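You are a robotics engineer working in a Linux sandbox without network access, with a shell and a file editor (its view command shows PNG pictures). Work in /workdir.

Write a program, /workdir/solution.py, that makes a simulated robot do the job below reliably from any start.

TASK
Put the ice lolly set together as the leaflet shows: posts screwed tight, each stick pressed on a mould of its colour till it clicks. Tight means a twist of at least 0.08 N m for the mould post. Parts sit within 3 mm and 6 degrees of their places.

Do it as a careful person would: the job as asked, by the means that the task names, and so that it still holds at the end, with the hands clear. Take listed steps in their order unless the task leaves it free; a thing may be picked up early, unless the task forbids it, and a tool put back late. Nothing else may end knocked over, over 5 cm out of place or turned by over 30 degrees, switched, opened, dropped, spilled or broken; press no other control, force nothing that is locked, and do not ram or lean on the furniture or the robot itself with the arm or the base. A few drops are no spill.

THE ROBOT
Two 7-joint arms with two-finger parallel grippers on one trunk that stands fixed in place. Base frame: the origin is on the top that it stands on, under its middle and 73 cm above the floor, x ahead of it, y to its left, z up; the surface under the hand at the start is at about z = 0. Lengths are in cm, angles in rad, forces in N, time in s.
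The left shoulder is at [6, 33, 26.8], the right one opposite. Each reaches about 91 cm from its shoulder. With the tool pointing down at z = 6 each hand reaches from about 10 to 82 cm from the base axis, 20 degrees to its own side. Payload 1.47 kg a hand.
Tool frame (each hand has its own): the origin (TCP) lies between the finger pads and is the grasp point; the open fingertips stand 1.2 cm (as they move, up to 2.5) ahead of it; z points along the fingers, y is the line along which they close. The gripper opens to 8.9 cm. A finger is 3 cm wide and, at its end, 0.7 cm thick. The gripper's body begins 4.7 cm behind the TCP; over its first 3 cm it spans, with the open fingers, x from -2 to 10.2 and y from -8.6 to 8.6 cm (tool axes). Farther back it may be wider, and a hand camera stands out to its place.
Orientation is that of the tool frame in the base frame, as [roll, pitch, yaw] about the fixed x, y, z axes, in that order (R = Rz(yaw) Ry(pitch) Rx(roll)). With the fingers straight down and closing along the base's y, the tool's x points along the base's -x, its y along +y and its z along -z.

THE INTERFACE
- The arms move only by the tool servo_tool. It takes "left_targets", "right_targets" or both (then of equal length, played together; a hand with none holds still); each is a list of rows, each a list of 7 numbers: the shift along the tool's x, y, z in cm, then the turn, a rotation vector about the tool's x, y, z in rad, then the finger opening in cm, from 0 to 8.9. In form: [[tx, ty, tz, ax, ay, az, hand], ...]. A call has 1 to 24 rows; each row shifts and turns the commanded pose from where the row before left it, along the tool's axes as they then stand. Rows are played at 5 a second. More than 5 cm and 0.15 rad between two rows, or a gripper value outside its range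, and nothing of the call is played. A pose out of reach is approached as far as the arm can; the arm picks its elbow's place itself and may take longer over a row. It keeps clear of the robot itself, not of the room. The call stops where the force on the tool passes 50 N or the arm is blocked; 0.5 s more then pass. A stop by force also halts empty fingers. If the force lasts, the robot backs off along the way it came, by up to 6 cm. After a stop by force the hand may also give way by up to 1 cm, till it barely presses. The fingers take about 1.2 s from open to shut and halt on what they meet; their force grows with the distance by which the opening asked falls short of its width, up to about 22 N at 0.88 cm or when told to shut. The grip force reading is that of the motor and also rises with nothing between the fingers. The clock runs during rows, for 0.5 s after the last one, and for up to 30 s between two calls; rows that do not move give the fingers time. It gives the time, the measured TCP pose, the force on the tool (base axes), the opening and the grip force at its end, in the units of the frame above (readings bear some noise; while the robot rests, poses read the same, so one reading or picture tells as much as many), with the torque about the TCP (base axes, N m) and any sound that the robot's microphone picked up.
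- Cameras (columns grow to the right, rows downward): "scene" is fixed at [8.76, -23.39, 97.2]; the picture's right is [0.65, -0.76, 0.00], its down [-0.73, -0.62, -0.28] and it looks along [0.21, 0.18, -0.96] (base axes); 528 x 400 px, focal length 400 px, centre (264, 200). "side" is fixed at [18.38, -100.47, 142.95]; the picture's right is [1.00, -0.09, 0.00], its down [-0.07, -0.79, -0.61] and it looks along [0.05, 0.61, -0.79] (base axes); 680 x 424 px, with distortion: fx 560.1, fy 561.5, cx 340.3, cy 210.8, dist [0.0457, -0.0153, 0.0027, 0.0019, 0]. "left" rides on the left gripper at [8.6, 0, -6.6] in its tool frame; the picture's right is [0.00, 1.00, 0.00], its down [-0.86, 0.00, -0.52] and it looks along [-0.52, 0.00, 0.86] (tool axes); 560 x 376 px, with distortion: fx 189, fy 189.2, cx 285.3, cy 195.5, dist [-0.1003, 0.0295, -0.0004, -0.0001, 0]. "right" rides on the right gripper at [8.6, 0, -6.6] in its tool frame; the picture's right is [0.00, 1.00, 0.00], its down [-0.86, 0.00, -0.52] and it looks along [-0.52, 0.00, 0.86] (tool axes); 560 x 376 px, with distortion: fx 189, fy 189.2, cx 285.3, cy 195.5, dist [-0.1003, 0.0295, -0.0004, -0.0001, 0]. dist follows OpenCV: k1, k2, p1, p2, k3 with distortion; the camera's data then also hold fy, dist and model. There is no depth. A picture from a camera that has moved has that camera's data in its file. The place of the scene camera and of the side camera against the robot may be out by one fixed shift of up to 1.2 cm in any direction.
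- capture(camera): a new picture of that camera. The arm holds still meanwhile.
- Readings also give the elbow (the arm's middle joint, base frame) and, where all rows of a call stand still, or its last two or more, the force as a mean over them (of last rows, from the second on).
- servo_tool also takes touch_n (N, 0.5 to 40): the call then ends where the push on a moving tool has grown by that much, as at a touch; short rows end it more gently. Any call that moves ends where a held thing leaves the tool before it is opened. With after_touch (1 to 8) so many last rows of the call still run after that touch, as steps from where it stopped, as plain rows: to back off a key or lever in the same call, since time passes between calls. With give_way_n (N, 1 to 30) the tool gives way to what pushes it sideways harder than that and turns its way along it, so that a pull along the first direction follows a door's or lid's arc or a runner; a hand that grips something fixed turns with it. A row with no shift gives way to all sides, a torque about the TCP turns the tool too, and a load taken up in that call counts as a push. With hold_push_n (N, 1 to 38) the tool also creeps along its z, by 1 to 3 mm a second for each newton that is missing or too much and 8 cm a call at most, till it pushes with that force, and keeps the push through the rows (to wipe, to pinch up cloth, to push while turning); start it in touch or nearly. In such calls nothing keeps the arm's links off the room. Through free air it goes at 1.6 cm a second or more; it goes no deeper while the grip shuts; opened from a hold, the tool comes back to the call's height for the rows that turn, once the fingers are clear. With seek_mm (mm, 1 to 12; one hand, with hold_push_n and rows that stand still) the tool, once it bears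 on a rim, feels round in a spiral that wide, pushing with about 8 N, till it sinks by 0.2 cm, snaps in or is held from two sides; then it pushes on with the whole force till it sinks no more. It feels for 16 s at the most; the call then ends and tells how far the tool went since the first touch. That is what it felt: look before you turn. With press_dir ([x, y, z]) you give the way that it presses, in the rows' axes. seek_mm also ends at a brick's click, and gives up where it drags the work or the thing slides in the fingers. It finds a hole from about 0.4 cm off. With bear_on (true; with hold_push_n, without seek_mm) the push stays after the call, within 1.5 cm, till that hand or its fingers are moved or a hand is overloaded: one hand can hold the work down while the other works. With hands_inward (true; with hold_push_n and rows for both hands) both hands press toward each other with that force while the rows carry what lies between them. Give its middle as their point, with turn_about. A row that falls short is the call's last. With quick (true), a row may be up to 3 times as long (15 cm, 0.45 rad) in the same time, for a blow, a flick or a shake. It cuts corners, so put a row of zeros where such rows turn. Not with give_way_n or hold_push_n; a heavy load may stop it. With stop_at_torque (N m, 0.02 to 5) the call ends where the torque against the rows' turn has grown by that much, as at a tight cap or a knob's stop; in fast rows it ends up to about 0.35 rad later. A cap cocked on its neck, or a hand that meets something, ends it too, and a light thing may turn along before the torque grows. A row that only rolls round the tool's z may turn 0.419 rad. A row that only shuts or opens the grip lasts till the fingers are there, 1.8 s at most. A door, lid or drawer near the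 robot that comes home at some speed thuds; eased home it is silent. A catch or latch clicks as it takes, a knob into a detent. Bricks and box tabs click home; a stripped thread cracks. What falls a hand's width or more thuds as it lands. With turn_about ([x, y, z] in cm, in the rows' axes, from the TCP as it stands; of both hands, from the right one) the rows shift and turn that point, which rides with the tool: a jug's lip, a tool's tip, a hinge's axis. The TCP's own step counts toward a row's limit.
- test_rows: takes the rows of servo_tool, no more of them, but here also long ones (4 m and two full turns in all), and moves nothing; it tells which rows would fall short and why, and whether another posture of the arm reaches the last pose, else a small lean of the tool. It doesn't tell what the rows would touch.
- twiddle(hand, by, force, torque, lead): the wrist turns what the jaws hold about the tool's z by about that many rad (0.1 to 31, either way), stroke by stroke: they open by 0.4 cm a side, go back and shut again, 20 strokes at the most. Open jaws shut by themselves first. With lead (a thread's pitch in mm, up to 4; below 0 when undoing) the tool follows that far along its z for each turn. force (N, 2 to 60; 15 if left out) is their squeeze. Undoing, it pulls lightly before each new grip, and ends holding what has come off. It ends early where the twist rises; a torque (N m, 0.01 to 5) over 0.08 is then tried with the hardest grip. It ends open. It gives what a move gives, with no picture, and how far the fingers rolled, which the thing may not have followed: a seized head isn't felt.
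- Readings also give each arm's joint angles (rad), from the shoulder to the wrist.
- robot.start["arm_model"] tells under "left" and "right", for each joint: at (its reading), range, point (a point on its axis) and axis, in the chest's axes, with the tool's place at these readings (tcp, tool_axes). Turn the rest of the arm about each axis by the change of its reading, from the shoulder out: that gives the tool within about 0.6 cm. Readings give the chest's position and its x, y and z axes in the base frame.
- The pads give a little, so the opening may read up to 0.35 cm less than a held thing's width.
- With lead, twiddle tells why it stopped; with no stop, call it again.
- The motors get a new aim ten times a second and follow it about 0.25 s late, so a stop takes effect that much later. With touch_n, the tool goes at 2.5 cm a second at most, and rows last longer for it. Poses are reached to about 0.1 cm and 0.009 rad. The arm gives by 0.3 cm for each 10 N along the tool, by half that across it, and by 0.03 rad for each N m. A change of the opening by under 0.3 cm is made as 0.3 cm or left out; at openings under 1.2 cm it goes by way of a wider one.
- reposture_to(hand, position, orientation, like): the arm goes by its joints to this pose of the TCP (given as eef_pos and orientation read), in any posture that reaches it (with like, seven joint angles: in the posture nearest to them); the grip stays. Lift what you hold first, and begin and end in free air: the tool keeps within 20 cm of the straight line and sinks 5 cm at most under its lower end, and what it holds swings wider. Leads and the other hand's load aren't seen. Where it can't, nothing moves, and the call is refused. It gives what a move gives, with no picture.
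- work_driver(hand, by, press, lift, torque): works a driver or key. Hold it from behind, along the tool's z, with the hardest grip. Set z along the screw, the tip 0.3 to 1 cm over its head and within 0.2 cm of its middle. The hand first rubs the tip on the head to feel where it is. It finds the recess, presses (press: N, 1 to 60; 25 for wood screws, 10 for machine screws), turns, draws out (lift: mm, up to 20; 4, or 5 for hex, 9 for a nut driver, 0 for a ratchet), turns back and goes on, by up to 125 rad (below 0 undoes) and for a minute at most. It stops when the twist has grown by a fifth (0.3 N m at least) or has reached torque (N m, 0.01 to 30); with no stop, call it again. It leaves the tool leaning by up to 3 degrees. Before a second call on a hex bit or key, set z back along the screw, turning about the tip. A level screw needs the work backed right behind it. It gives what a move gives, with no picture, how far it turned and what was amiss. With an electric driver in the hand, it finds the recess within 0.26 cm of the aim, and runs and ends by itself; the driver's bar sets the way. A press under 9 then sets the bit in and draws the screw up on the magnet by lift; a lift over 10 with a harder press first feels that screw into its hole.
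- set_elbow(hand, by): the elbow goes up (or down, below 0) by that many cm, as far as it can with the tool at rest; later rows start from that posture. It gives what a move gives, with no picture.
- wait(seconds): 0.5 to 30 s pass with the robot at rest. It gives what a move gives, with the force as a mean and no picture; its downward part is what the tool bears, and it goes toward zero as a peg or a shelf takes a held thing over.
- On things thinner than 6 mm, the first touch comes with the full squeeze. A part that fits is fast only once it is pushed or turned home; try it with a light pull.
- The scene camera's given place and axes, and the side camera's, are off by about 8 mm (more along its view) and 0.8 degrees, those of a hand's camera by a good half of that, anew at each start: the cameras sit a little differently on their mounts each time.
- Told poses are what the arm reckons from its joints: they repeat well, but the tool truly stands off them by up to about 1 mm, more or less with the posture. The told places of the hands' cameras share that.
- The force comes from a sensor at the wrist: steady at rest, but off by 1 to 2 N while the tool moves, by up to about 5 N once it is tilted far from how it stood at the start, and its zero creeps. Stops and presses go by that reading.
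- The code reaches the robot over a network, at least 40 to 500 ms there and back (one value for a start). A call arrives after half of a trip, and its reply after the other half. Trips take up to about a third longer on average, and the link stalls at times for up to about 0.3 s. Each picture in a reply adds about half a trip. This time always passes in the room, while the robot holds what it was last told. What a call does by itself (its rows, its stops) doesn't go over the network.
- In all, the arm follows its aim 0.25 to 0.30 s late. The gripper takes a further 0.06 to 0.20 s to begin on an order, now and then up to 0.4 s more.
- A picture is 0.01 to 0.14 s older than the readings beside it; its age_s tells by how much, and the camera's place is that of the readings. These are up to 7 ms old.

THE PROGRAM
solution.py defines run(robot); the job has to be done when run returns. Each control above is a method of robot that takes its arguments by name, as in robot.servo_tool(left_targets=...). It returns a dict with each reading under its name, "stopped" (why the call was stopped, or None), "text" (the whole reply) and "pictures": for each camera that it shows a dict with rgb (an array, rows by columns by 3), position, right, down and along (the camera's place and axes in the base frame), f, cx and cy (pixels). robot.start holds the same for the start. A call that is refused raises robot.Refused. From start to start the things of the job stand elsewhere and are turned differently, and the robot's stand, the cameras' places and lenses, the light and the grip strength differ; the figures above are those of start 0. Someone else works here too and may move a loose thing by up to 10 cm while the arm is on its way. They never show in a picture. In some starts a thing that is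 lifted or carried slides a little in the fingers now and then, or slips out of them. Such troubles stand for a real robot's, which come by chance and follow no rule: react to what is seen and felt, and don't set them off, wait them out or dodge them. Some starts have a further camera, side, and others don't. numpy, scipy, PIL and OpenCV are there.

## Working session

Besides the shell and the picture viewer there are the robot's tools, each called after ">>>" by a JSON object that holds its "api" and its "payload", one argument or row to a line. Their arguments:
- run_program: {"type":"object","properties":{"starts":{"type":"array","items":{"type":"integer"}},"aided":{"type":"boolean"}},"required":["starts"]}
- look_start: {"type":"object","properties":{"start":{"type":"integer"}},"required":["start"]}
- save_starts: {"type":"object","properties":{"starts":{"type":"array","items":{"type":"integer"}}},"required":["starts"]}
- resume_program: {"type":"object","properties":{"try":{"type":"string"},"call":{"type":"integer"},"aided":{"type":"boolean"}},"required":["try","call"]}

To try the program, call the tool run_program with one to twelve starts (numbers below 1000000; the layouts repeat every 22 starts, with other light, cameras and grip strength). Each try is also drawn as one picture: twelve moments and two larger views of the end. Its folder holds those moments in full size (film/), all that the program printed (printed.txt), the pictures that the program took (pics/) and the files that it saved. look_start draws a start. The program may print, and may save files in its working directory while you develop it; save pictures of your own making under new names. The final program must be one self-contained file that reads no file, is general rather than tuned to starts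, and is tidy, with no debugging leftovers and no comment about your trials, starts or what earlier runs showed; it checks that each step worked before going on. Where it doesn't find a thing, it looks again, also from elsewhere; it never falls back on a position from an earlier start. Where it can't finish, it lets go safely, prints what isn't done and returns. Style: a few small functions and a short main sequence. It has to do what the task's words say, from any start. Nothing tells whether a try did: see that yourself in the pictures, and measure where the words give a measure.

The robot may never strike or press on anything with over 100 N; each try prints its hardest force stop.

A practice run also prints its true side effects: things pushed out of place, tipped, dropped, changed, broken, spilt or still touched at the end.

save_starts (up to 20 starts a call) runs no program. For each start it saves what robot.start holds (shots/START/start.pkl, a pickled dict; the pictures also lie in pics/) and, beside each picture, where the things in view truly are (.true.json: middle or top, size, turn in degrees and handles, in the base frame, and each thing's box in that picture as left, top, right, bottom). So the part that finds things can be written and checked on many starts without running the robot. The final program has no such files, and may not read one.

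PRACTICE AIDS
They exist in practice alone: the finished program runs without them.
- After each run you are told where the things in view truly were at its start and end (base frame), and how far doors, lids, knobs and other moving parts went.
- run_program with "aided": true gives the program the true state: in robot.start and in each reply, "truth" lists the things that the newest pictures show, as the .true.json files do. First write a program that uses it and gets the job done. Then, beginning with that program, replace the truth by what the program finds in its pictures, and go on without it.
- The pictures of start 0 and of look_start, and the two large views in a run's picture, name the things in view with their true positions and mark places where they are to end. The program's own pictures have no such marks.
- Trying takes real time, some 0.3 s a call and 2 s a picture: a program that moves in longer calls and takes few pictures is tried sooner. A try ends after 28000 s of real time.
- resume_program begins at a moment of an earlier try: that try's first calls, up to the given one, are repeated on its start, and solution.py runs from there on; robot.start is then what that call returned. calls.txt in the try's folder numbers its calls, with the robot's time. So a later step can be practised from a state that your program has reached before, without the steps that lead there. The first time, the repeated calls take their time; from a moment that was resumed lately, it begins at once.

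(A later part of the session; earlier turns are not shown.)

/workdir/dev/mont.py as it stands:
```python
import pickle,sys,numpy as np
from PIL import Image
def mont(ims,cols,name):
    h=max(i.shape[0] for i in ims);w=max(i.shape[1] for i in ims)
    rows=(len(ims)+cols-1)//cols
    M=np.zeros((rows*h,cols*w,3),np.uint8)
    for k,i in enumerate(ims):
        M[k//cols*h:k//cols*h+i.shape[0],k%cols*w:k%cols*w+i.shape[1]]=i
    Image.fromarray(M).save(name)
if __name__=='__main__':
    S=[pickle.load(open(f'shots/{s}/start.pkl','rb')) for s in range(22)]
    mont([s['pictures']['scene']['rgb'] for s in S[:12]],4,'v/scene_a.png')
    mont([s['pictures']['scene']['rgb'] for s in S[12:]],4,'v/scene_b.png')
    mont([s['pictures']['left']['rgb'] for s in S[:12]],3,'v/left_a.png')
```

```bash
cd /workdir; ls; ls dev runs; cat dev/lib0.py; cat dev/cam0.py; cat dev/kin0.py; cat dev/showp.py
```

```text
dev
pics
runs
shots
solution.py
start0
v
dev:
cam0.py
e1.py
e2.py
e3.py
e4.py
e5.py
e6.py
e7.py
e8.py
e9.py
kin0.py
lib0.py
mont.py
show.py
showp.py
t1.py
t2.py
t3.py
tab.py

runs:
003_start0
004_start0
005_start1
005_start2
006_start2
007_start1
008_start1
009_start1
010_start1
011_start1
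012_start1
013_start1
import numpy as np, cv2, pickle, json, time
from scipy.spatial.transform import Rotation as Rot
def down(yaw=0.0, tilt=0.0):
    """fingers down; yaw about base z; tilt about tool y"""
    return Rot.from_euler('z',yaw).as_matrix()@np.diag([-1.,1,-1])@Rot.from_euler('y',tilt).as_matrix()
class Arm:
    def __init__(s,robot,side):
        s.robot=robot;s.side=side;s.take(robot.start);s.grip=min(8.9,s.width)
    def take(s,r):
        s.r=r;s.p=np.array(r[s.side+'_eef_pos'],float);s.R=Rot.from_euler('xyz',r[s.side+'_orientation']).as_matrix()
        s.width=r[s.side+'_grip_width'];s.f=np.array(r[s.side+'_wrist_force']);s.m=np.array(r[s.side+'_moment'])
        s.cp=s.p.copy();s.cR=s.R.copy()
        return r
    def rows(s,rows,**k):
        return s.take(s.robot.servo_tool(**{s.side+'_targets':[[float(x) for x in r] for r in rows]},**k))
    def move(s,p=None,R=None,grip=None,step=4.0,turn=0.14,quiet=True,**k):
        p=s.cp if p is None else np.array(p,float);R=s.cR if R is None else R
        if grip is not None:s.grip=grip
        rv=Rot.from_matrix(s.cR.T@R).as_rotvec();d=p-s.cp
        n=max(1,int(np.ceil(max(np.linalg.norm(d)/step,np.linalg.norm(rv)/turn))))
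        rows=[];Rc=s.cR.copy()
        for i in range(n):
            rows.append([*(Rc.T@d/n),*(rv/n),s.grip]);Rc=Rc@Rot.from_rotvec(rv/n).as_matrix()
        for i in range(0,n,24):
            r=s.rows(rows[i:i+24],**k)
            if r['stopped']:break
        e=np.linalg.norm(s.p-p)
        if not r['stopped'] and e<0.3 and not k:
            s.cp=p+0.3*(s.p-p);s.cR=R@Rot.from_rotvec(0.3*Rot.from_matrix(R.T@s.R).as_rotvec()).as_matrix()
        if not quiet or r['stopped'] or e>0.3:
            print(s.side,'move',np.round(p,2),'->',s.p,'ang err',np.round(Rot.from_matrix(s.R.T@R).as_rotvec(),3),'w',s.width,'f',s.f,'t',r['t'],r['stopped'])
        return r
    def setgrip(s,w):
        s.grip=w;cp,cR=s.cp,s.cR;r=s.rows([[0,0,0,0,0,0,w]]);s.cp,s.cR=cp,cR;return r
def things(r,name):
    return [t for t in r['truth'] if t['name']==name]
N=[0]
def snap(robot,cam,tag):
    r=robot.capture(camera=cam)
    pickle.dump(dict(r),open(f'{N[0]:02d}_{tag}.pkl','wb'));N[0]+=1
    return r
def brief(r,side):
    keep=[l for l in r['text'].split('\n') if not l.startswith(('left_','right_','chest','left joints','right joints')) ]
    print('   >>',side,r[side+'_eef_pos'],r[side+'_orientation'],'w',r[side+'_grip_width'],'ff',r[side+'_finger_force'],'f',r[side+'_wrist_force'],'m',r[side+'_moment'],'|',' / '.join(keep))
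def tr(robot,*names,cam='scene'):
    r=robot.capture(camera=cam)
    print('   T',[(t['name'][6:],t['centre'],t['yaw'],t['tilt']) for t in r['truth'] if t['name'] in names])
    return r
def ax(deg):
    a=np.radians(deg);return np.array([np.cos(a),np.sin(a),0]),np.array([-np.sin(a),np.cos(a),0])
def repost(A,p,R,like=None):
    k={} if like is None else dict(like=[float(x) for x in like])
    r=A.robot.reposture_to(hand=A.side,position=[float(x) for x in p],orientation=[float(x) for x in Rot.from_matrix(R).as_euler('xyz')],**k)
    A.take(r);brief(r,A.side);print('   q',r[A.side+'_joint angles'],r[A.side+'_elbow']);return r
def snap(robot,cam,tag,*arms):
    r=dict(robot.capture(camera=cam))
    for A in arms:r[A.side]=A.r['text'];r[A.side+'_p']=A.p;r[A.side+'_R']=A.R;r[A.side+'_w']=A.width
    pickle.dump(r,open(f'{N[0]:02d}_{tag}.pkl','wb'));N[0]+=1
    return r
import numpy as np, cv2, pickle
from scipy.spatial.transform import Rotation as Rot
from scipy.optimize import least_squares
class View:
    def __init__(s,pic,fix=np.zeros(6)):
        s.pic=pic;s.rgb=pic['rgb']
        R=np.array([pic['right'],pic['down'],pic['along']],float).T
        u,_,vt=np.linalg.svd(R);s.R0=u@vt;s.t0=np.array(pic['position'],float)
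        s.f=np.array([pic['f'],pic.get('fy',pic['f'])]);s.c=np.array([pic['cx'],pic['cy']])
        s.dist=np.array(pic.get('dist',np.zeros(5)),float);s.setfix(fix)
    def setfix(s,fix):
        s.R=s.R0@Rot.from_rotvec(fix[3:6]).as_matrix();s.t=s.t0+s.R0@fix[:3]
        s.ex=fix[6:] if len(fix)>6 else np.zeros(4)
    def project(s,P):
        q=(np.asarray(P)-s.t)@s.R;z=np.maximum(q[...,2],1e-3);x=q[...,0]/z;y=q[...,1]/z
        k1,k2,p1,p2,k3=s.dist;k1=k1+s.ex[3];r2=x*x+y*y;g=1+r2*(k1+r2*(k2+r2*k3))
        return np.stack([x*g+2*p1*x*y+p2*(r2+2*x*x),y*g+p1*(r2+2*y*y)+2*p2*x*y],-1)*s.f*(1+s.ex[0])+s.c+s.ex[1:3]
    def rectify(s,o,ex,ey,w,h,ppc):
        a,b=np.meshgrid((np.arange(int(w*ppc))+.5)/ppc-w/2,(np.arange(int(h*ppc))+.5)/ppc-h/2)
        uv=s.project(np.array(o)+a[...,None]*np.array(ex)+b[...,None]*np.array(ey)).astype(np.float32)
        return cv2.remap(s.rgb,uv[...,0],uv[...,1],cv2.INTER_CUBIC)
def load(f,fix=np.zeros(6)):
    r=pickle.load(open(f,'rb'));return View(list(r['pictures'].values())[0],fix)
def grid(im,ppc,step=1):
    im=(255*(im/255.)**0.7).astype(np.uint8);h,w=im.shape[:2];o=im.copy()
    for k in range(-40,41):
        x=int(round(w/2+k*step*ppc));y=int(round(h/2+k*step*ppc))
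        c=(255,0,0) if k==0 else (255,255,0)
        cv2.line(o,(x,0),(x,h),c);cv2.line(o,(0,y),(w,y),c)
    return cv2.addWeighted(im,0.7,o,0.3,0)
import numpy as np,pickle
from scipy.spatial.transform import Rotation as Rot
class Kin:
    def __init__(s,start,side):
        m=start['arm_model'][side];s.at=np.array(m['at']);s.range=np.array(m['range'])
        s.pt=np.array(m['point'])+[0,0,26.8];s.ax=np.array(m['axis']);s.ax/=np.linalg.norm(s.ax,axis=1)[:,None]
        s.tcp=np.array(m['tcp'])+[0,0,26.8];s.R0=np.array(m['tool_axes']).T
    def fk(s,q):
        R=np.eye(3);t=np.zeros(3);P=[];A=[]
        for i in range(7):
            P.append(R@s.pt[i]+t);A.append(R@s.ax[i])
            Ri=Rot.from_rotvec(s.ax[i]*(q[i]-s.at[i])).as_matrix()
            t=R@(s.pt[i]-Ri@s.pt[i])+t;R=R@Ri
        return R@s.tcp+t,R@s.R0,np.array(P),np.array(A)
import sys,numpy as np,cv2,pickle
from mont import mont
out,sc,cols=sys.argv[1],float(sys.argv[2]),int(sys.argv[3])
ims=[]
for f in sys.argv[4:]:
    crop=None
    if ':' in f:
        f,c=f.split(':');crop=[int(x) for x in c.split(',')]
    im=list(pickle.load(open(f,'rb'))['pictures'].values())[0]['rgb']
    if crop: im=im[crop[1]:crop[3],crop[0]:crop[2]]
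    im=(255*(im/255.)**0.75).astype(np.uint8)
    im=cv2.resize(im,None,fx=sc,fy=sc,interpolation=cv2.INTER_CUBIC)
    cv2.putText(im,f.split('/')[-1],(3,12),0,0.4,(255,255,0))
    ims.append(im)
mont(ims,cols,out)
```

```bash
cd /workdir; cat dev/e8.py; cat dev/e9.py; cat dev/tab.py; python3 dev/tab.py
```

```text
def run(robot):
    R=Arm(robot,'right');R.grip=0;s=R.p.copy()
    for k in range(12):
        brief(R.rows([[0,0,0.15,0,0,0,0]]),'right')
        if R.f[2]>38 or R.r['stopped']:break
    tr(robot,'mould deck','mould base')
    R.rows([[0,0,-R.f[2]*0.03,0,0,0,0]]);brief(R.r,'right')
    for k in range(3):
        brief(R.rows([[0,0,-0.2,0,0,0,0]]),'right')
    tr(robot,'mould deck','mould base')
    brief(R.rows([[0,0,0.2,0,0,0,0]]*8,touch_n=3),'right')
    R.setgrip(4.2);R.move(R.p+[0,0,4]);R.setgrip(0)
    R.move(R.p+R.R[:,1]*4.6)
    brief(R.rows([[0,0,0.2,0,0,0,0]]*18,touch_n=5),'right')
    tr(robot,'mould deck','mould base')
def near(T,name,p):
    t=min(things(T,name),key=lambda t:np.hypot(*(np.array(t['centre'][:2])-p[:2])))
    return (t['centre'],t['yaw'],t['tilt'])
def run(robot):
    L=Arm(robot,'left');R=Arm(robot,'right');T=robot.start
    L.move([35,50,35])
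    repost(R,[35,-25,28],down(-1.57),[0.25,-0.4,0,2.1,0,1.4,-1.3])
    s=max(things(T,'lolly stick'),key=lambda t:t['centre'][1]);m=min(things(T,'lolly mould'),key=lambda t:t['centre'][1]-0.3*t['centre'][0])
    c=s['centre'];R.move([c[0],c[1],22],down(np.radians(s['yaw'])),grip=3)
    R.move([c[0],c[1],9.7]);R.move([c[0],c[1],9.7]);brief(R.setgrip(0),'right');e=R.p-c
    R.move([c[0],c[1],24]);c=np.array(m['centre'])
    R.move([c[0],c[1],24],down(np.radians(m['yaw'])));print(R.r['right_joint angles'])
    R.move([c[0],c[1],18]);T=robot.capture(camera='right');k=near(T,'lolly stick',c);print(k,m)
    c=R.p+c-k[0]
    for z in [17,16,15.5,15,14.5,14,13.5,13.2,13,12.8,12.6,12.4,12.2,12,11.8,11.6,11.4,11.2]:
        R.move([c[0],c[1],z],step=0.3);R.cp[:]=[c[0],c[1],z]
        T=robot.capture(camera='right')
        print(z,R.p,R.f,near(T,'lolly stick',c),near(T,'lolly mould',c),[l for l in R.r['text'].split('\n') if not l.startswith(('left','right','chest'))],R.r['stopped'])
        if R.f[2]>38:break
    print(R.r.keys())
    R.move([c[0],c[1],16]);T=robot.capture(camera='right');print(R.f,near(T,'lolly stick',c),near(T,'lolly mould',c))
import json,glob,pickle
for s in range(22):
    T={}
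    for f in glob.glob(f'shots/{s}/pics/*.true.json'):
        for t in json.load(open(f))['things']:
            T[(t['name'],tuple(t['centre']))]=t
    st=pickle.load(open(f'shots/{s}/start.pkl','rb'))
    print('START',s,st['left_eef_pos'],st['right_eef_pos'],list(st['pictures']), st['pictures']['scene']['position'], st['chest position'])
    for n in ['mould base','mould deck','mould post','lolly mould','lolly stick']:
        L=[t for k,t in sorted(T.items()) if k[0]==n]
        if L: print('  ',n,L[0]['size'],L[0]['foot_top_z'],[ (t['centre'][0],t['centre'][1],t['yaw']) for t in L])
    print('   other',[k for k in T if k[0] not in ['mould base','mould deck','mould post','lolly mould','lolly stick']])
START 0 [37.65, 10.83, 32.53] [38.86, -25.1, 27.75] ['scene', 'right', 'left', 'side'] [  8.76 -23.39  97.2 ] [-0.01, 0.01, 26.8]
   mould base [23.2, 11.6, 1.9] [0.0, 1.9] [(27.8, -0.9, -95.0)]
   mould deck [22.8, 11.0, 0.4] [2.0, 2.4] [(42.8, -1.5, -88.0)]
   mould post [1.9, 1.9, 7.4] [0.0, 7.4] [(36.2, -17.5, 120.0), (41.3, 19.8, 81.0)]
   lolly mould [4.8, 2.7, 8.4] [0.6, 9.0] [(22.8, 27.7, -85.0), (23.6, 18.7, -85.0), (28.8, 28.2, -85.0), (29.6, 19.2, -85.0), (34.8, 28.7, -85.0), (35.5, 19.7, -85.0)]
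   lolly stick [5.0, 2.8, 10.2] [0.8, 11.0] [(18.4, -25.0, -86.0), (19.1, -34.0, -86.0), (24.4, -24.6, -86.0), (25.1, -33.6, -86.0), (30.4, -24.1, -86.0), (31.0, -33.1, -86.0)]
   other []
START 1 [36.88, 13.31, 32.45] [54.95, -32.99, 21.6] ['scene', 'right', 'left', 'side'] [ 1.25 -6.53 99.58] [0.0, 0.0, 26.78]
   mould base [23.2, 11.6, 1.9] [0.0, 1.9] [(29.6, -0.7, -88.0)]
   mould deck [22.8, 11.0, 0.4] [2.0, 2.4] [(43.0, -1.0, -90.0)]
   mould post [1.9, 1.9, 7.4] [0.0, 7.4] [(34.7, 25.7, 90.0), (43.7, -19.3, 122.0)]
   lolly mould [4.8, 2.7, 8.4] [0.6, 9.0] [(15.8, 18.5, -93.0), (16.3, 27.5, -93.0), (21.8, 18.2, -93.0), (22.3, 27.2, -93.0), (27.8, 17.8, -93.0), (28.3, 26.8, -93.0)]
   lolly stick [5.0, 2.8, 10.2] [0.8, 11.0] [(18.9, -22.5, -71.0), (21.9, -31.0, -71.0), (24.6, -20.5, -71.0), (27.6, -29.0, -71.0), (30.3, -18.5, -71.0), (33.2, -27.0, -71.0)]
   other []
START 2 [43.41, 15.91, 26.6] [39.94, -23.35, 27.26] ['scene', 'right', 'left', 'side'] [ 4.37 10.95 96.24] [-0.01, 0.0, 26.79]
   mould base [23.2, 11.6, 1.9] [0.0, 1.9] [(22.7, -0.8, -87.0)]
   mould deck [22.8, 11.0, 0.4] [2.0, 2.4] [(39.0, -1.4, -102.0)]
   mould post [1.9, 1.9, 7.4] [0.0, 7.4] [(42.2, 15.1, 124.0), (47.3, -19.0, 70.0)]
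   lolly mould [4.8, 2.7, 8.4] [0.6, 9.0] [(24.0, 23.2, -97.0), (25.0, 32.2, -97.0), (29.9, 22.5, -97.0), (31.0, 31.4, -97.0), (35.9, 21.8, -97.0), (37.0, 30.7, -97.0)]
   lolly stick [5.0, 2.8, 10.2] [0.8, 11.0] [(20.8, -27.9, -103.0), (22.9, -19.2, -103.0), (26.6, -29.3, -103.0), (28.7, -20.6, -103.0), (32.4, -30.7, -103.0), (34.5, -22.0, -103.0)]
   other []
START 3 [46.03, -4.28, 21.25] [40.69, -47.09, 30.09] ['scene', 'right', 'left', 'side'] [ 5.38 13.29 98.15] [-0.0, 0.0, 26.8]
   mould base [23.2, 11.6, 1.9] [0.0, 1.9] [(24.0, -10.3, -87.0)]
   mould deck [22.8, 11.0, 0.4] [2.0, 2.4] [(42.4, -12.9, -92.0)]
   mould post [1.9, 1.9, 7.4] [0.0, 7.4] [(38.6, 4.9, 64.0), (42.5, -34.4, 69.0)]
   lolly mould [4.8, 2.7, 8.4] [0.6, 9.0] [(14.9, 16.6, -59.0), (19.6, 8.9, -59.0), (20.0, 19.7, -59.0), (24.7, 12.0, -59.0), (25.1, 22.8, -59.0), (29.8, 15.2, -59.0)]
   lolly stick [5.0, 2.8, 10.2] [0.8, 11.0] [(21.3, -35.9, -70.0), (24.5, -44.3, -70.0), (27.0, -33.8, -70.0), (30.1, -42.2, -70.0), (32.6, -31.7, -70.0), (35.7, -40.2, -70.0)]
   other []
START 4 [38.03, 9.21, 31.08] [37.41, -27.24, 31.1] ['scene', 'right', 'left', 'side'] [-4.76 -9.59 92.77] [0.01, -0.0, 26.81]
   mould base [23.2, 11.6, 1.9] [0.0, 1.9] [(25.9, -5.5, -104.0)]
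   mould deck [22.8, 11.0, 0.4] [2.0, 2.4] [(43.0, -1.0, -90.0)]
   mould post [1.9, 1.9, 7.4] [0.0, 7.4] [(40.8, -22.8, 115.0), (43.7, 21.1, 54.0)]
   lolly mould [4.8, 2.7, 8.4] [0.6, 9.0] [(24.1, 25.6, -84.0), (25.1, 16.6, -84.0), (30.0, 26.2, -84.0), (31.0, 17.3, -84.0), (36.0, 26.9, -84.0), (37.0, 17.9, -84.0)]
   lolly stick [5.0, 2.8, 10.2] [0.8, 11.0] [(20.9, -25.8, -90.0), (21.0, -34.8, -90.0), (26.9, -25.7, -90.0), (27.0, -34.7, -90.0), (32.9, -25.7, -90.0), (33.0, -34.7, -90.0)]
   other []
START 5 [46.25, -1.7, 26.27] [6.86, -73.05, 34.32] ['scene', 'right', 'left', 'side'] [  7.88 -58.64 103.99] [0.0, 0.0, 26.8]
   mould base [23.2, 11.6, 1.9] [0.0, 1.9] [(26.5, -20.7, -94.0)]
   mould deck [22.8, 11.0, 0.4] [2.0, 2.4] [(41.3, -19.6, -91.0)]
   mould post [1.9, 1.9, 7.4] [0.0, 7.4] [(38.8, -45.8, 58.0), (45.4, -4.1, 61.0)]
   lolly mould [4.8, 2.7, 8.4] [0.6, 9.0] [(14.5, 4.9, -60.0), (19.0, -2.9, -60.0), (19.7, 7.9, -60.0), (24.2, 0.1, -60.0), (24.8, 10.9, -60.0), (29.4, 3.2, -60.0)]
   lolly stick [5.0, 2.8, 10.2] [0.8, 11.0] [(16.7, -42.4, -86.0), (17.3, -51.4, -86.0), (22.6, -42.0, -86.0), (23.3, -51.0, -86.0), (28.6, -41.6, -86.0), (29.3, -50.6, -86.0)]
   other []
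START 6 [38.46, -7.15, 34.22] [6.8, -73.06, 28.11] ['scene', 'right', 'left', 'side'] [  4.66 -49.18 104.82] [0.0, -0.01, 26.79]
   mould base [23.2, 11.6, 1.9] [0.0, 1.9] [(29.3, -23.4, -90.0)]
   mould deck [22.8, 11.0, 0.4] [2.0, 2.4] [(44.3, -22.8, -94.0)]
   mould post [1.9, 1.9, 7.4] [0.0, 7.4] [(46.3, -39.3, 93.0), (48.9, -3.5, 81.0)]
   lolly mould [4.8, 2.7, 8.4] [0.6, 9.0] [(22.3, 8.5, -79.0), (24.0, -0.3, -79.0), (28.2, 9.7, -79.0), (29.9, 0.8, -79.0), (34.1, 10.8, -79.0), (35.8, 2.0, -79.0)]
   lolly stick [5.0, 2.8, 10.2] [0.8, 11.0] [(15.1, -46.4, -63.0), (19.2, -54.4, -63.0), (20.5, -43.7, -63.0), (24.5, -51.7, -63.0), (25.8, -41.0, -63.0), (29.9, -49.0, -63.0)]
   other []
START 7 [45.89, -5.73, 25.17] [6.91, -73.09, 31.68] ['scene', 'right', 'left', 'side'] [ 43.22 -55.07 103.76] [-0.01, -0.0, 26.82]
   mould base [23.2, 11.6, 1.9] [0.0, 1.9] [(22.7, -20.9, -85.0)]
   mould deck [22.8, 11.0, 0.4] [2.0, 2.4] [(41.6, -23.4, -90.0)]
   mould post [1.9, 1.9, 7.4] [0.0, 7.4] [(38.8, -42.4, 95.0), (39.1, -8.5, 111.0)]
   lolly mould [4.8, 2.7, 8.4] [0.6, 9.0] [(10.4, 5.8, -84.0), (11.3, -3.1, -84.0), (16.3, 6.5, -84.0), (17.3, -2.5, -84.0), (22.3, 7.1, -84.0), (23.3, -1.8, -84.0)]
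   lolly stick [5.0, 2.8, 10.2] [0.8, 11.0] [(18.0, -48.8, -90.0), (18.1, -39.8, -90.0), (24.0, -48.8, -90.0), (24.1, -39.8, -90.0), (30.0, -48.8, -90.0), (30.1, -39.8, -90.0)]
   other []
START 8 [49.43, -7.03, 21.25] [6.86, -73.07, 25.95] ['scene', 'right', 'left', 'side'] [ 10.17 -35.36 102.64] [-0.01, 0.0, 26.79]
   mould base [23.2, 11.6, 1.9] [0.0, 1.9] [(24.3, -32.7, -102.0)]
   mould deck [22.8, 11.0, 0.4] [2.0, 2.4] [(43.3, -31.0, -91.0)]
   mould post [1.9, 1.9, 7.4] [0.0, 7.4] [(40.9, -6.8, 66.0), (47.4, -46.9, 87.0)]
   lolly mould [4.8, 2.7, 8.4] [0.6, 9.0] [(18.6, -9.6, -102.0), (20.5, -0.8, -102.0), (24.4, -10.9, -102.0), (26.4, -2.1, -102.0), (30.3, -12.2, -102.0), (32.2, -3.4, -102.0)]
   lolly stick [5.0, 2.8, 10.2] [0.8, 11.0] [(13.3, -60.0, -96.0), (14.2, -51.0, -96.0), (19.2, -60.6, -96.0), (20.1, -51.6, -96.0), (25.2, -61.1, -96.0), (26.1, -52.2, -96.0)]
   other []
START 9 [39.07, -3.08, 27.57] [44.38, -43.65, 23.98] ['scene', 'right', 'left', 'side'] [ 34.8   -8.92 137.85] [-0.01, 0.03, 26.81]
   mould base [23.2, 11.6, 1.9] [0.0, 1.9] [(24.8, -11.9, -80.0)]
   mould deck [22.8, 11.0, 0.4] [2.0, 2.4] [(42.7, -9.1, -87.0)]
   mould post [1.9, 1.9, 7.4] [0.0, 7.4] [(41.3, -23.5, 84.0), (44.5, 8.4, 93.0)]
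   lolly mould [4.8, 2.7, 8.4] [0.6, 9.0] [(12.9, 15.0, -68.0), (16.3, 6.7, -68.0), (18.5, 17.3, -68.0), (21.9, 9.0, -68.0), (24.0, 19.6, -68.0), (27.4, 11.2, -68.0)]
   lolly stick [5.0, 2.8, 10.2] [0.8, 11.0] [(27.4, -34.6, -86.0), (28.0, -43.6, -86.0), (33.4, -34.2, -86.0), (34.0, -43.2, -86.0), (39.3, -33.8, -86.0), (40.0, -42.7, -86.0)]
   other []
START 10 [45.48, -8.59, 24.06] [6.85, -72.99, 24.62] ['scene', 'right', 'left', 'side'] [-10.    -4.74  77.08] [0.01, 0.0, 26.8]
   mould base [23.2, 11.6, 1.9] [0.0, 1.9] [(22.5, -35.3, -94.0)]
   mould deck [22.8, 11.0, 0.4] [2.0, 2.4] [(37.3, -36.0, -87.0)]
   mould post [1.9, 1.9, 7.4] [0.0, 7.4] [(35.6, -56.0, 92.0), (39.5, -15.7, 108.0)]
   lolly mould [4.8, 2.7, 8.4] [0.6, 9.0] [(15.3, -7.1, -87.0), (15.7, -16.1, -87.0), (21.3, -6.9, -87.0), (21.7, -15.9, -87.0), (27.3, -6.6, -87.0), (27.7, -15.6, -87.0)]
   lolly stick [5.0, 2.8, 10.2] [0.8, 11.0] [(4.0, -62.6, -98.0), (5.2, -53.7, -98.0), (9.9, -63.4, -98.0), (11.1, -54.5, -98.0), (15.9, -64.2, -98.0), (17.1, -55.3, -98.0)]
   other []
START 11 [37.81, 10.21, 31.12] [45.34, -22.35, 27.5] ['scene', 'right', 'left', 'side'] [-3.67 -2.75 91.22] [0.0, -0.0, 26.82]
   mould base [23.2, 11.6, 1.9] [0.0, 1.9] [(22.1, -0.4, -89.0)]
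   mould deck [22.8, 11.0, 0.4] [2.0, 2.4] [(41.3, -2.5, -79.0)]
   mould post [1.9, 1.9, 7.4] [0.0, 7.4] [(42.1, -20.0, 121.0), (47.4, 13.4, 79.0)]
   lolly mould [4.8, 2.7, 8.4] [0.6, 9.0] [(23.4, 19.2, -99.0), (24.8, 28.1, -99.0), (29.3, 18.3, -99.0), (30.7, 27.2, -99.0), (35.2, 17.4, -99.0), (36.6, 26.3, -99.0)]
   lolly stick [5.0, 2.8, 10.2] [0.8, 11.0] [(20.9, -24.0, -79.0), (22.6, -32.9, -79.0), (26.8, -22.9, -79.0), (28.5, -31.7, -79.0), (32.6, -21.8, -79.0), (34.4, -30.6, -79.0)]
   other []
START 12 [38.98, -3.59, 31.91] [6.82, -73.05, 29.91] ['scene', 'right', 'left', 'side'] [ 35.04 -41.02 105.23] [0.0, 0.01, 26.8]
   mould base [23.2, 11.6, 1.9] [0.0, 1.9] [(23.2, -33.7, -60.0)]
   mould deck [22.8, 11.0, 0.4] [2.0, 2.4] [(41.5, -29.2, -92.0)]
   mould post [1.9, 1.9, 7.4] [0.0, 7.4] [(41.6, -46.2, 59.0), (43.9, -14.0, 89.0)]
   lolly mould [4.8, 2.7, 8.4] [0.6, 9.0] [(15.6, -6.2, -99.0), (17.0, 2.6, -99.0), (21.5, -7.2, -99.0), (23.0, 1.7, -99.0), (27.4, -8.2, -99.0), (28.9, 0.7, -99.0)]
   lolly stick [5.0, 2.8, 10.2] [0.8, 11.0] [(11.2, -54.9, -84.0), (12.1, -63.8, -84.0), (17.1, -54.3, -84.0), (18.1, -63.2, -84.0), (23.1, -53.7, -84.0), (24.0, -62.6, -84.0)]
   other []
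START 13 [46.27, -0.93, 24.6] [35.21, -45.84, 32.4] ['scene', 'right', 'left', 'side'] [ 31.45  -7.84 102.9 ] [0.01, -0.01, 26.8]
   mould base [23.2, 11.6, 1.9] [0.0, 1.9] [(22.7, -23.2, -100.0)]
   mould deck [22.8, 11.0, 0.4] [2.0, 2.4] [(40.8, -22.3, -88.0)]
   mould post [1.9, 1.9, 7.4] [0.0, 7.4] [(44.8, -1.2, 82.0), (46.4, -41.1, 79.0)]
   lolly mould [4.8, 2.7, 8.4] [0.6, 9.0] [(11.9, 9.4, -70.0), (14.9, 0.9, -70.0), (17.5, 11.4, -70.0), (20.6, 3.0, -70.0), (23.1, 13.5, -70.0), (26.2, 5.0, -70.0)]
   lolly stick [5.0, 2.8, 10.2] [0.8, 11.0] [(17.7, -42.7, -86.0), (18.4, -51.7, -86.0), (23.7, -42.3, -86.0), (24.4, -51.3, -86.0), (29.7, -41.9, -86.0), (30.4, -50.9, -86.0)]
   other []
START 14 [43.8, 14.9, 23.58] [42.06, -19.32, 24.51] ['scene', 'right', 'left', 'side'] [-3.28 -7.93 96.25] [0.01, 0.01, 26.8]
   mould base [23.2, 11.6, 1.9] [0.0, 1.9] [(29.4, 0.5, -92.0)]
   mould deck [22.8, 11.0, 0.4] [2.0, 2.4] [(43.0, -1.0, -90.0)]
   mould post [1.9, 1.9, 7.4] [0.0, 7.4] [(35.5, -15.6, 101.0), (47.1, 16.9, 62.0)]
   lolly mould [4.8, 2.7, 8.4] [0.6, 9.0] [(19.1, 20.5, -100.0), (20.7, 29.4, -100.0), (25.0, 19.5, -100.0), (26.6, 28.3, -100.0), (30.9, 18.4, -100.0), (32.5, 27.2, -100.0)]
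   lolly stick [5.0, 2.8, 10.2] [0.8, 11.0] [(21.3, -24.3, -80.0), (22.9, -33.2, -80.0), (27.2, -23.3, -80.0), (28.8, -32.1, -80.0), (33.1, -22.2, -80.0), (34.7, -31.1, -80.0)]
   other []
START 15 [46.21, -2.42, 27.31] [48.08, -45.14, 29.89] ['scene', 'right', 'left', 'side'] [  6.55  -0.43 102.19] [0.02, -0.0, 26.81]
   mould base [23.2, 11.6, 1.9] [0.0, 1.9] [(27.5, -11.6, -83.0)]
   mould deck [22.8, 11.0, 0.4] [2.0, 2.4] [(42.6, -10.6, -93.0)]
   mould post [1.9, 1.9, 7.4] [0.0, 7.4] [(36.8, 15.3, 105.0), (47.4, -25.1, 108.0)]
   lolly mould [4.8, 2.7, 8.4] [0.6, 9.0] [(14.7, 16.5, -126.0), (19.5, 13.0, -126.0), (20.0, 23.8, -126.0), (24.4, 9.4, -126.0), (24.8, 20.2, -126.0), (29.7, 16.7, -126.0)]
   lolly stick [5.0, 2.8, 10.2] [0.8, 11.0] [(19.6, -40.4, -99.0), (21.0, -31.5, -99.0), (25.5, -41.3, -99.0), (26.9, -32.4, -99.0), (31.4, -42.2, -99.0), (32.8, -33.3, -99.0)]
   other []
START 16 [46.21, 2.41, 28.69] [42.16, -48.26, 29.23] ['scene', 'right', 'left', 'side'] [ 19.44   0.13 104.73] [0.0, 0.02, 26.79]
   mould base [23.2, 11.6, 1.9] [0.0, 1.9] [(21.8, -10.2, -82.0)]
   mould deck [22.8, 11.0, 0.4] [2.0, 2.4] [(38.3, -9.5, -94.0)]
   mould post [1.9, 1.9, 7.4] [0.0, 7.4] [(43.2, -32.5, 94.0), (46.4, 8.7, 109.0)]
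   lolly mould [4.8, 2.7, 8.4] [0.6, 9.0] [(13.2, 20.5, -87.0), (13.7, 11.6, -87.0), (19.2, 20.9, -87.0), (19.7, 11.9, -87.0), (25.2, 21.2, -87.0), (25.7, 12.2, -87.0)]
   lolly stick [5.0, 2.8, 10.2] [0.8, 11.0] [(18.6, -31.7, -77.0), (20.5, -40.5, -77.0), (24.4, -30.4, -77.0), (26.4, -39.2, -77.0), (30.3, -29.1, -77.0), (32.2, -37.9, -77.0)]
   other []
START 17 [36.56, 14.0, 34.04] [54.93, -33.05, 21.58] ['scene', 'right', 'left', 'side'] [  9.27 -12.63 101.88] [0.02, -0.0, 26.8]
   mould base [23.2, 11.6, 1.9] [0.0, 1.9] [(24.6, 2.4, -124.0)]
   mould deck [22.8, 11.0, 0.4] [2.0, 2.4] [(43.8, 0.1, -85.0)]
   mould post [1.9, 1.9, 7.4] [0.0, 7.4] [(39.5, 20.1, 106.0), (42.9, -20.7, 77.0)]
   lolly mould [4.8, 2.7, 8.4] [0.6, 9.0] [(15.3, 24.3, -105.0), (17.6, 32.9, -105.0), (21.0, 22.7, -105.0), (23.4, 31.4, -105.0), (26.8, 21.1, -105.0), (29.2, 29.8, -105.0)]
   lolly stick [5.0, 2.8, 10.2] [0.8, 11.0] [(17.0, -33.2, -97.0), (18.1, -24.3, -97.0), (22.9, -34.0, -97.0), (24.1, -25.0, -97.0), (28.9, -34.7, -97.0), (30.0, -25.8, -97.0)]
   other []
START 18 [46.29, 0.69, 28.67] [43.12, -48.82, 32.18] ['scene', 'right', 'left', 'side'] [ 8.25  6.05 99.17] [-0.0, 0.0, 26.8]
   mould base [23.2, 11.6, 1.9] [0.0, 1.9] [(24.5, -12.7, -85.0)]
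   mould deck [22.8, 11.0, 0.4] [2.0, 2.4] [(41.0, -12.7, -88.0)]
   mould post [1.9, 1.9, 7.4] [0.0, 7.4] [(41.5, 2.7, 72.0), (47.4, -27.9, 113.0)]
   lolly mould [4.8, 2.7, 8.4] [0.6, 9.0] [(13.0, 15.2, -88.0), (13.2, 6.2, -88.0), (19.0, 15.4, -88.0), (19.2, 6.4, -88.0), (25.0, 15.6, -88.0), (25.2, 6.6, -88.0)]
   lolly stick [5.0, 2.8, 10.2] [0.8, 11.0] [(19.8, -40.8, -99.0), (21.2, -31.9, -99.0), (25.7, -41.8, -99.0), (27.2, -32.9, -99.0), (31.6, -42.8, -99.0), (33.1, -33.9, -99.0)]
   other []
START 19 [43.99, 14.32, 24.65] [52.55, -29.94, 24.04] ['scene', 'right', 'left', 'side'] [12.28  8.52 98.44] [0.01, -0.01, 26.8]
   mould base [23.2, 11.6, 1.9] [0.0, 1.9] [(24.3, -0.8, -90.0)]
   mould deck [22.8, 11.0, 0.4] [2.0, 2.4] [(40.7, -1.0, -81.0)]
   mould post [1.9, 1.9, 7.4] [0.0, 7.4] [(38.3, -16.4, 84.0), (44.7, 21.1, 108.0)]
   lolly mould [4.8, 2.7, 8.4] [0.6, 9.0] [(21.2, 19.9, -102.0), (23.1, 28.6, -102.0), (27.1, 18.6, -102.0), (29.0, 27.4, -102.0), (32.9, 17.3, -102.0), (34.9, 26.1, -102.0)]
   lolly stick [5.0, 2.8, 10.2] [0.8, 11.0] [(19.9, -28.1, -66.0), (23.5, -36.3, -66.0), (25.4, -25.7, -66.0), (29.0, -33.9, -66.0), (30.9, -23.3, -66.0), (34.5, -31.5, -66.0)]
   other []
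START 20 [46.71, 22.91, 25.04] [54.96, -33.0, 25.04] ['scene', 'right', 'left', 'side'] [  8.43  19.43 102.27] [0.02, -0.01, 26.8]
   mould base [23.2, 11.6, 1.9] [0.0, 1.9] [(23.9, 2.8, -120.0)]
   mould deck [22.8, 11.0, 0.4] [2.0, 2.4] [(43.4, -1.5, -94.0)]
   mould post [1.9, 1.9, 7.4] [0.0, 7.4] [(40.8, 13.8, 53.0), (48.3, -18.6, 76.0)]
   lolly mould [4.8, 2.7, 8.4] [0.6, 9.0] [(16.4, 23.5, -92.0), (16.7, 32.5, -92.0), (22.4, 23.3, -92.0), (22.7, 32.3, -92.0), (28.4, 23.1, -92.0), (28.7, 32.1, -92.0)]
   lolly stick [5.0, 2.8, 10.2] [0.8, 11.0] [(19.1, -29.7, -58.0), (23.9, -37.3, -58.0), (24.2, -26.5, -58.0), (29.0, -34.1, -58.0), (29.3, -23.3, -58.0), (34.1, -31.0, -58.0)]
   other []
START 21 [46.21, -1.66, 24.85] [39.64, -38.47, 30.55] ['scene', 'right', 'left', 'side'] [ 26.15 -18.37  99.57] [0.01, 0.01, 26.81]
   mould base [23.2, 11.6, 1.9] [0.0, 1.9] [(24.6, -11.4, -99.0)]
   mould deck [22.8, 11.0, 0.4] [2.0, 2.4] [(42.4, -9.9, -93.0)]
   mould post [1.9, 1.9, 7.4] [0.0, 7.4] [(43.3, 10.7, 117.0), (47.5, -29.0, 120.0)]
   lolly mould [4.8, 2.7, 8.4] [0.6, 9.0] [(15.4, 15.0, -127.0), (20.2, 11.4, -127.0), (20.8, 22.2, -127.0), (24.9, 7.8, -127.0), (25.6, 18.6, -127.0), (30.4, 15.0, -127.0)]
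   lolly stick [5.0, 2.8, 10.2] [0.8, 11.0] [(22.3, -33.7, -76.0), (24.5, -42.4, -76.0), (28.1, -32.2, -76.0), (30.3, -41.0, -76.0), (33.9, -30.8, -76.0), (36.1, -39.5, -76.0)]
   other []
```

View /workdir/start0/pics/000_scene.png

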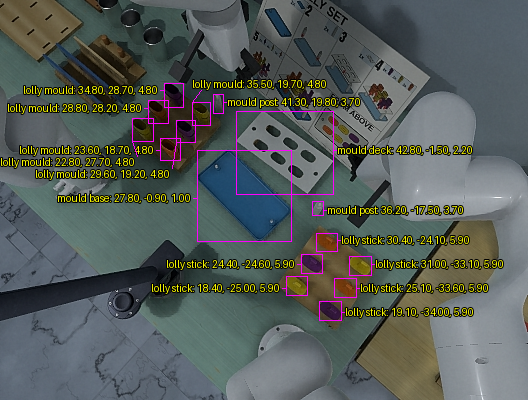

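```bash
cd /workdir; ls runs/003_start0 runs/007_start1 runs/008_start1 runs/011_start1 runs/009_start1; cat dev/e5.py dev/e6.py
```

```text
runs/003_start0:
00_base.pkl
01_stud.pkl
02_deck.pkl
03_post.pkl
04_moulds.pkl
05_moulds2.pkl
06_moulds3.pkl
07_sticks.pkl
08_sticks2.pkl
09_sticks3.pkl
10_deckside.pkl
11_leaflet.pkl
12_scene.pkl
calls.txt
film
film.png
pics
printed.txt
solution.py

runs/007_start1:
00_over.pkl
01_done.pkl
02_over.pkl
03_done.pkl
04_deckpre.pkl
05_deckpre.pkl
06_deckheld.pkl
07_deckover.pkl
08_deckon.pkl
09_deckdone.pkl
calls.txt
film
film.png
pics
printed.txt
solution.py

runs/008_start1:
00_mpre.pkl
01_mheld.pkl
02_mover.pkl
03_mpre.pkl
04_mheld.pkl
05_mover.pkl
06_mpre.pkl
07_mheld.pkl
08_mover.pkl
09_after.pkl
10_spre.pkl
11_spre.pkl
12_sheld.pkl
13_sover.pkl
14_sover.pkl
15_son.pkl
16_sdone.pkl
calls.txt
film
film.png
pics
printed.txt
solution.py

runs/009_start1:
00_broad.pkl
01_thin.pkl
02_under.pkl
03_mbroad.pkl
04_mthin.pkl
calls.txt
film
film.png
pics
printed.txt
solution.py

runs/011_start1:
00_d.pkl
01_d.pkl
02_d.pkl
03_d.pkl
04_d.pkl
05_d.pkl
06_d.pkl
07_d.pkl
08_d.pkl
09_d.pkl
10_d.pkl
11_d.pkl
12_d.pkl
calls.txt
film
film.png
pics
printed.txt
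solution.py
def truth(robot,name):
    return things(robot.capture(camera='scene'),name)
def near(robot,name,p):
    t=min(truth(robot,name),key=lambda t:np.hypot(*(np.array(t['centre'][:2])-p[:2])))
    print('   T',t['name'],t['centre'],t['yaw'],t['tilt'],t['foot_top_z']);return t
def run(robot):
    L=Arm(robot,'left');R=Arm(robot,'right')
    T=robot.capture(camera='scene')
    L.move([25,25,28],down(-1.57),grip=4.2)
    for m,(i,j) in [((27.8,17.8),(-1,1)),((21.8,18.2),(-1,-1)),((15.8,18.5),(0,1))]:
        L.move([m[0],m[1],20],down(np.radians(-93)),grip=4.2)
        L.move([m[0],m[1],13]);snap(robot,'left','mpre')
        L.move([m[0],m[1],9.3])
        brief(L.setgrip(0),'left')
        L.move([m[0],m[1],21])
        snap(robot,'left','mheld')
        d=truth(robot,'mould deck')[0];u,v=ax(d['yaw']);s=np.array(d['centre'])+5.6*i*u+2.6*j*v
        L.move([s[0],s[1],21],down(np.radians(d['yaw'])))
        L.move([s[0],s[1],17]);snap(robot,'left','mover')
        brief(L.rows([[0,0,0.5,0,0,0,0]]*16,touch_n=4),'left')
        near(robot,'lolly mould',s)
        L.setgrip(3.6);brief(L.r,'left')
        L.move(L.p+[0,0,10]);print(s)
        near(robot,'lolly mould',s)
    snap(robot,'left','after')
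    L.move([25,35,28],down(-1.57))
    R.move([30.3,-18.5,22],down(np.radians(-71)),grip=3)
    R.move([30.3,-18.5,15]);snap(robot,'right','spre')
    R.move([30.3,-18.5,10.6]);snap(robot,'right','spre')
    brief(R.setgrip(0),'right')
    R.move([30.3,-18.5,25]);snap(robot,'right','sheld')
    t=near(robot,'lolly mould',s);s=t['centre']
    R.move([s[0],s[1],25],down(np.radians(t['yaw'])))
    R.move([s[0],s[1],21]);snap(robot,'right','sover')
    snap(robot,'left','sover')
    brief(R.rows([[0,0,0.5,0,0,0,0]]*20,touch_n=3),'right')
    snap(robot,'right','son')
    near(robot,'lolly stick',s);near(robot,'lolly mould',s)
    for k in range(10):
        brief(R.rows([[0,0,0.15,0,0,0,0]]),'right')
        if R.f[2]>38 or R.r['stopped']:break
    near(robot,'lolly stick',s);near(robot,'lolly mould',s);near(robot,'mould base',s)
    R.rows([[0,0,-R.f[2]*0.03,0,0,0,0]])
    R.setgrip(3);R.move(R.p+[0,0,8])
    snap(robot,'right','sdone')
    near(robot,'lolly stick',s);near(robot,'lolly mould',s);near(robot,'mould base',s)
def run(robot):
    L=Arm(robot,'left');R=Arm(robot,'right')
    print(robot.start['right_joint angles'])
    repost(R,[35,-25,28],down(-1.57),[0.25,-0.4,0,2.1,0,1.4,-1.3])
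    R.move([30.3,-18.5,22],down(np.radians(-71)),grip=3)
    R.move([30.3,-18.5,10.6]);brief(R.setgrip(0),'right');g=R.p.copy()
    R.move([30.3,-18.5,30]);print(R.r['right_joint angles'])
    z=np.array([0.4,-0.9165,0]);x=np.array([0,0,1.]);RL=np.array([x,np.cross(z,x),z]).T
    S=np.array([38,-14,36.])
    repost(L,S-[0,0,3+8.6]-z*5,RL)
    a=np.arctan2(z[1],z[0])
    R.move(S,down(a-np.pi/2),quiet=False);snap(robot,'left','broad',L,R)
    R.move(S,down(a),quiet=False);snap(robot,'left','thin',L,R)
    R.move(S+[0,0,4],down(a-0.7),quiet=False);snap(robot,'left','under',L,R)
    R.move([g[0],g[1],30],down(np.radians(-71)));R.move(g,step=1,touch_n=4);R.setgrip(3);R.move([g[0],g[1],30],grip=4.2)
    L.move(L.p+[0,20,10])
    R.move([27.8,17.8-8,20],down(np.radians(-93)));R.move([27.8,17.8,20]);R.move([27.8,17.8,9.5]);brief(R.setgrip(0),'right');R.move([27.8,17.8,20]);R.move([30,0,25])
    R.move(S,down(a-np.pi/2),quiet=False)
    L.move(S-[0,0,4+8.6]-z*5,RL);snap(robot,'left','mbroad',L,R)
    R.move(S,down(a),quiet=False);snap(robot,'left','mthin',L,R)
```

```bash
cd /workdir; python3 dev/showp.py v/a.png 0.9 3 runs/003_start0/0[0-9]*.pkl runs/003_start0/1[01]*.pkl; python3 dev/showp.py v/b.png 0.9 3 runs/008_start1/0[0-2]*.pkl runs/008_start1/0[89]*.pkl runs/008_start1/1[0-6]*.pkl
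```

```text
(no output)
```

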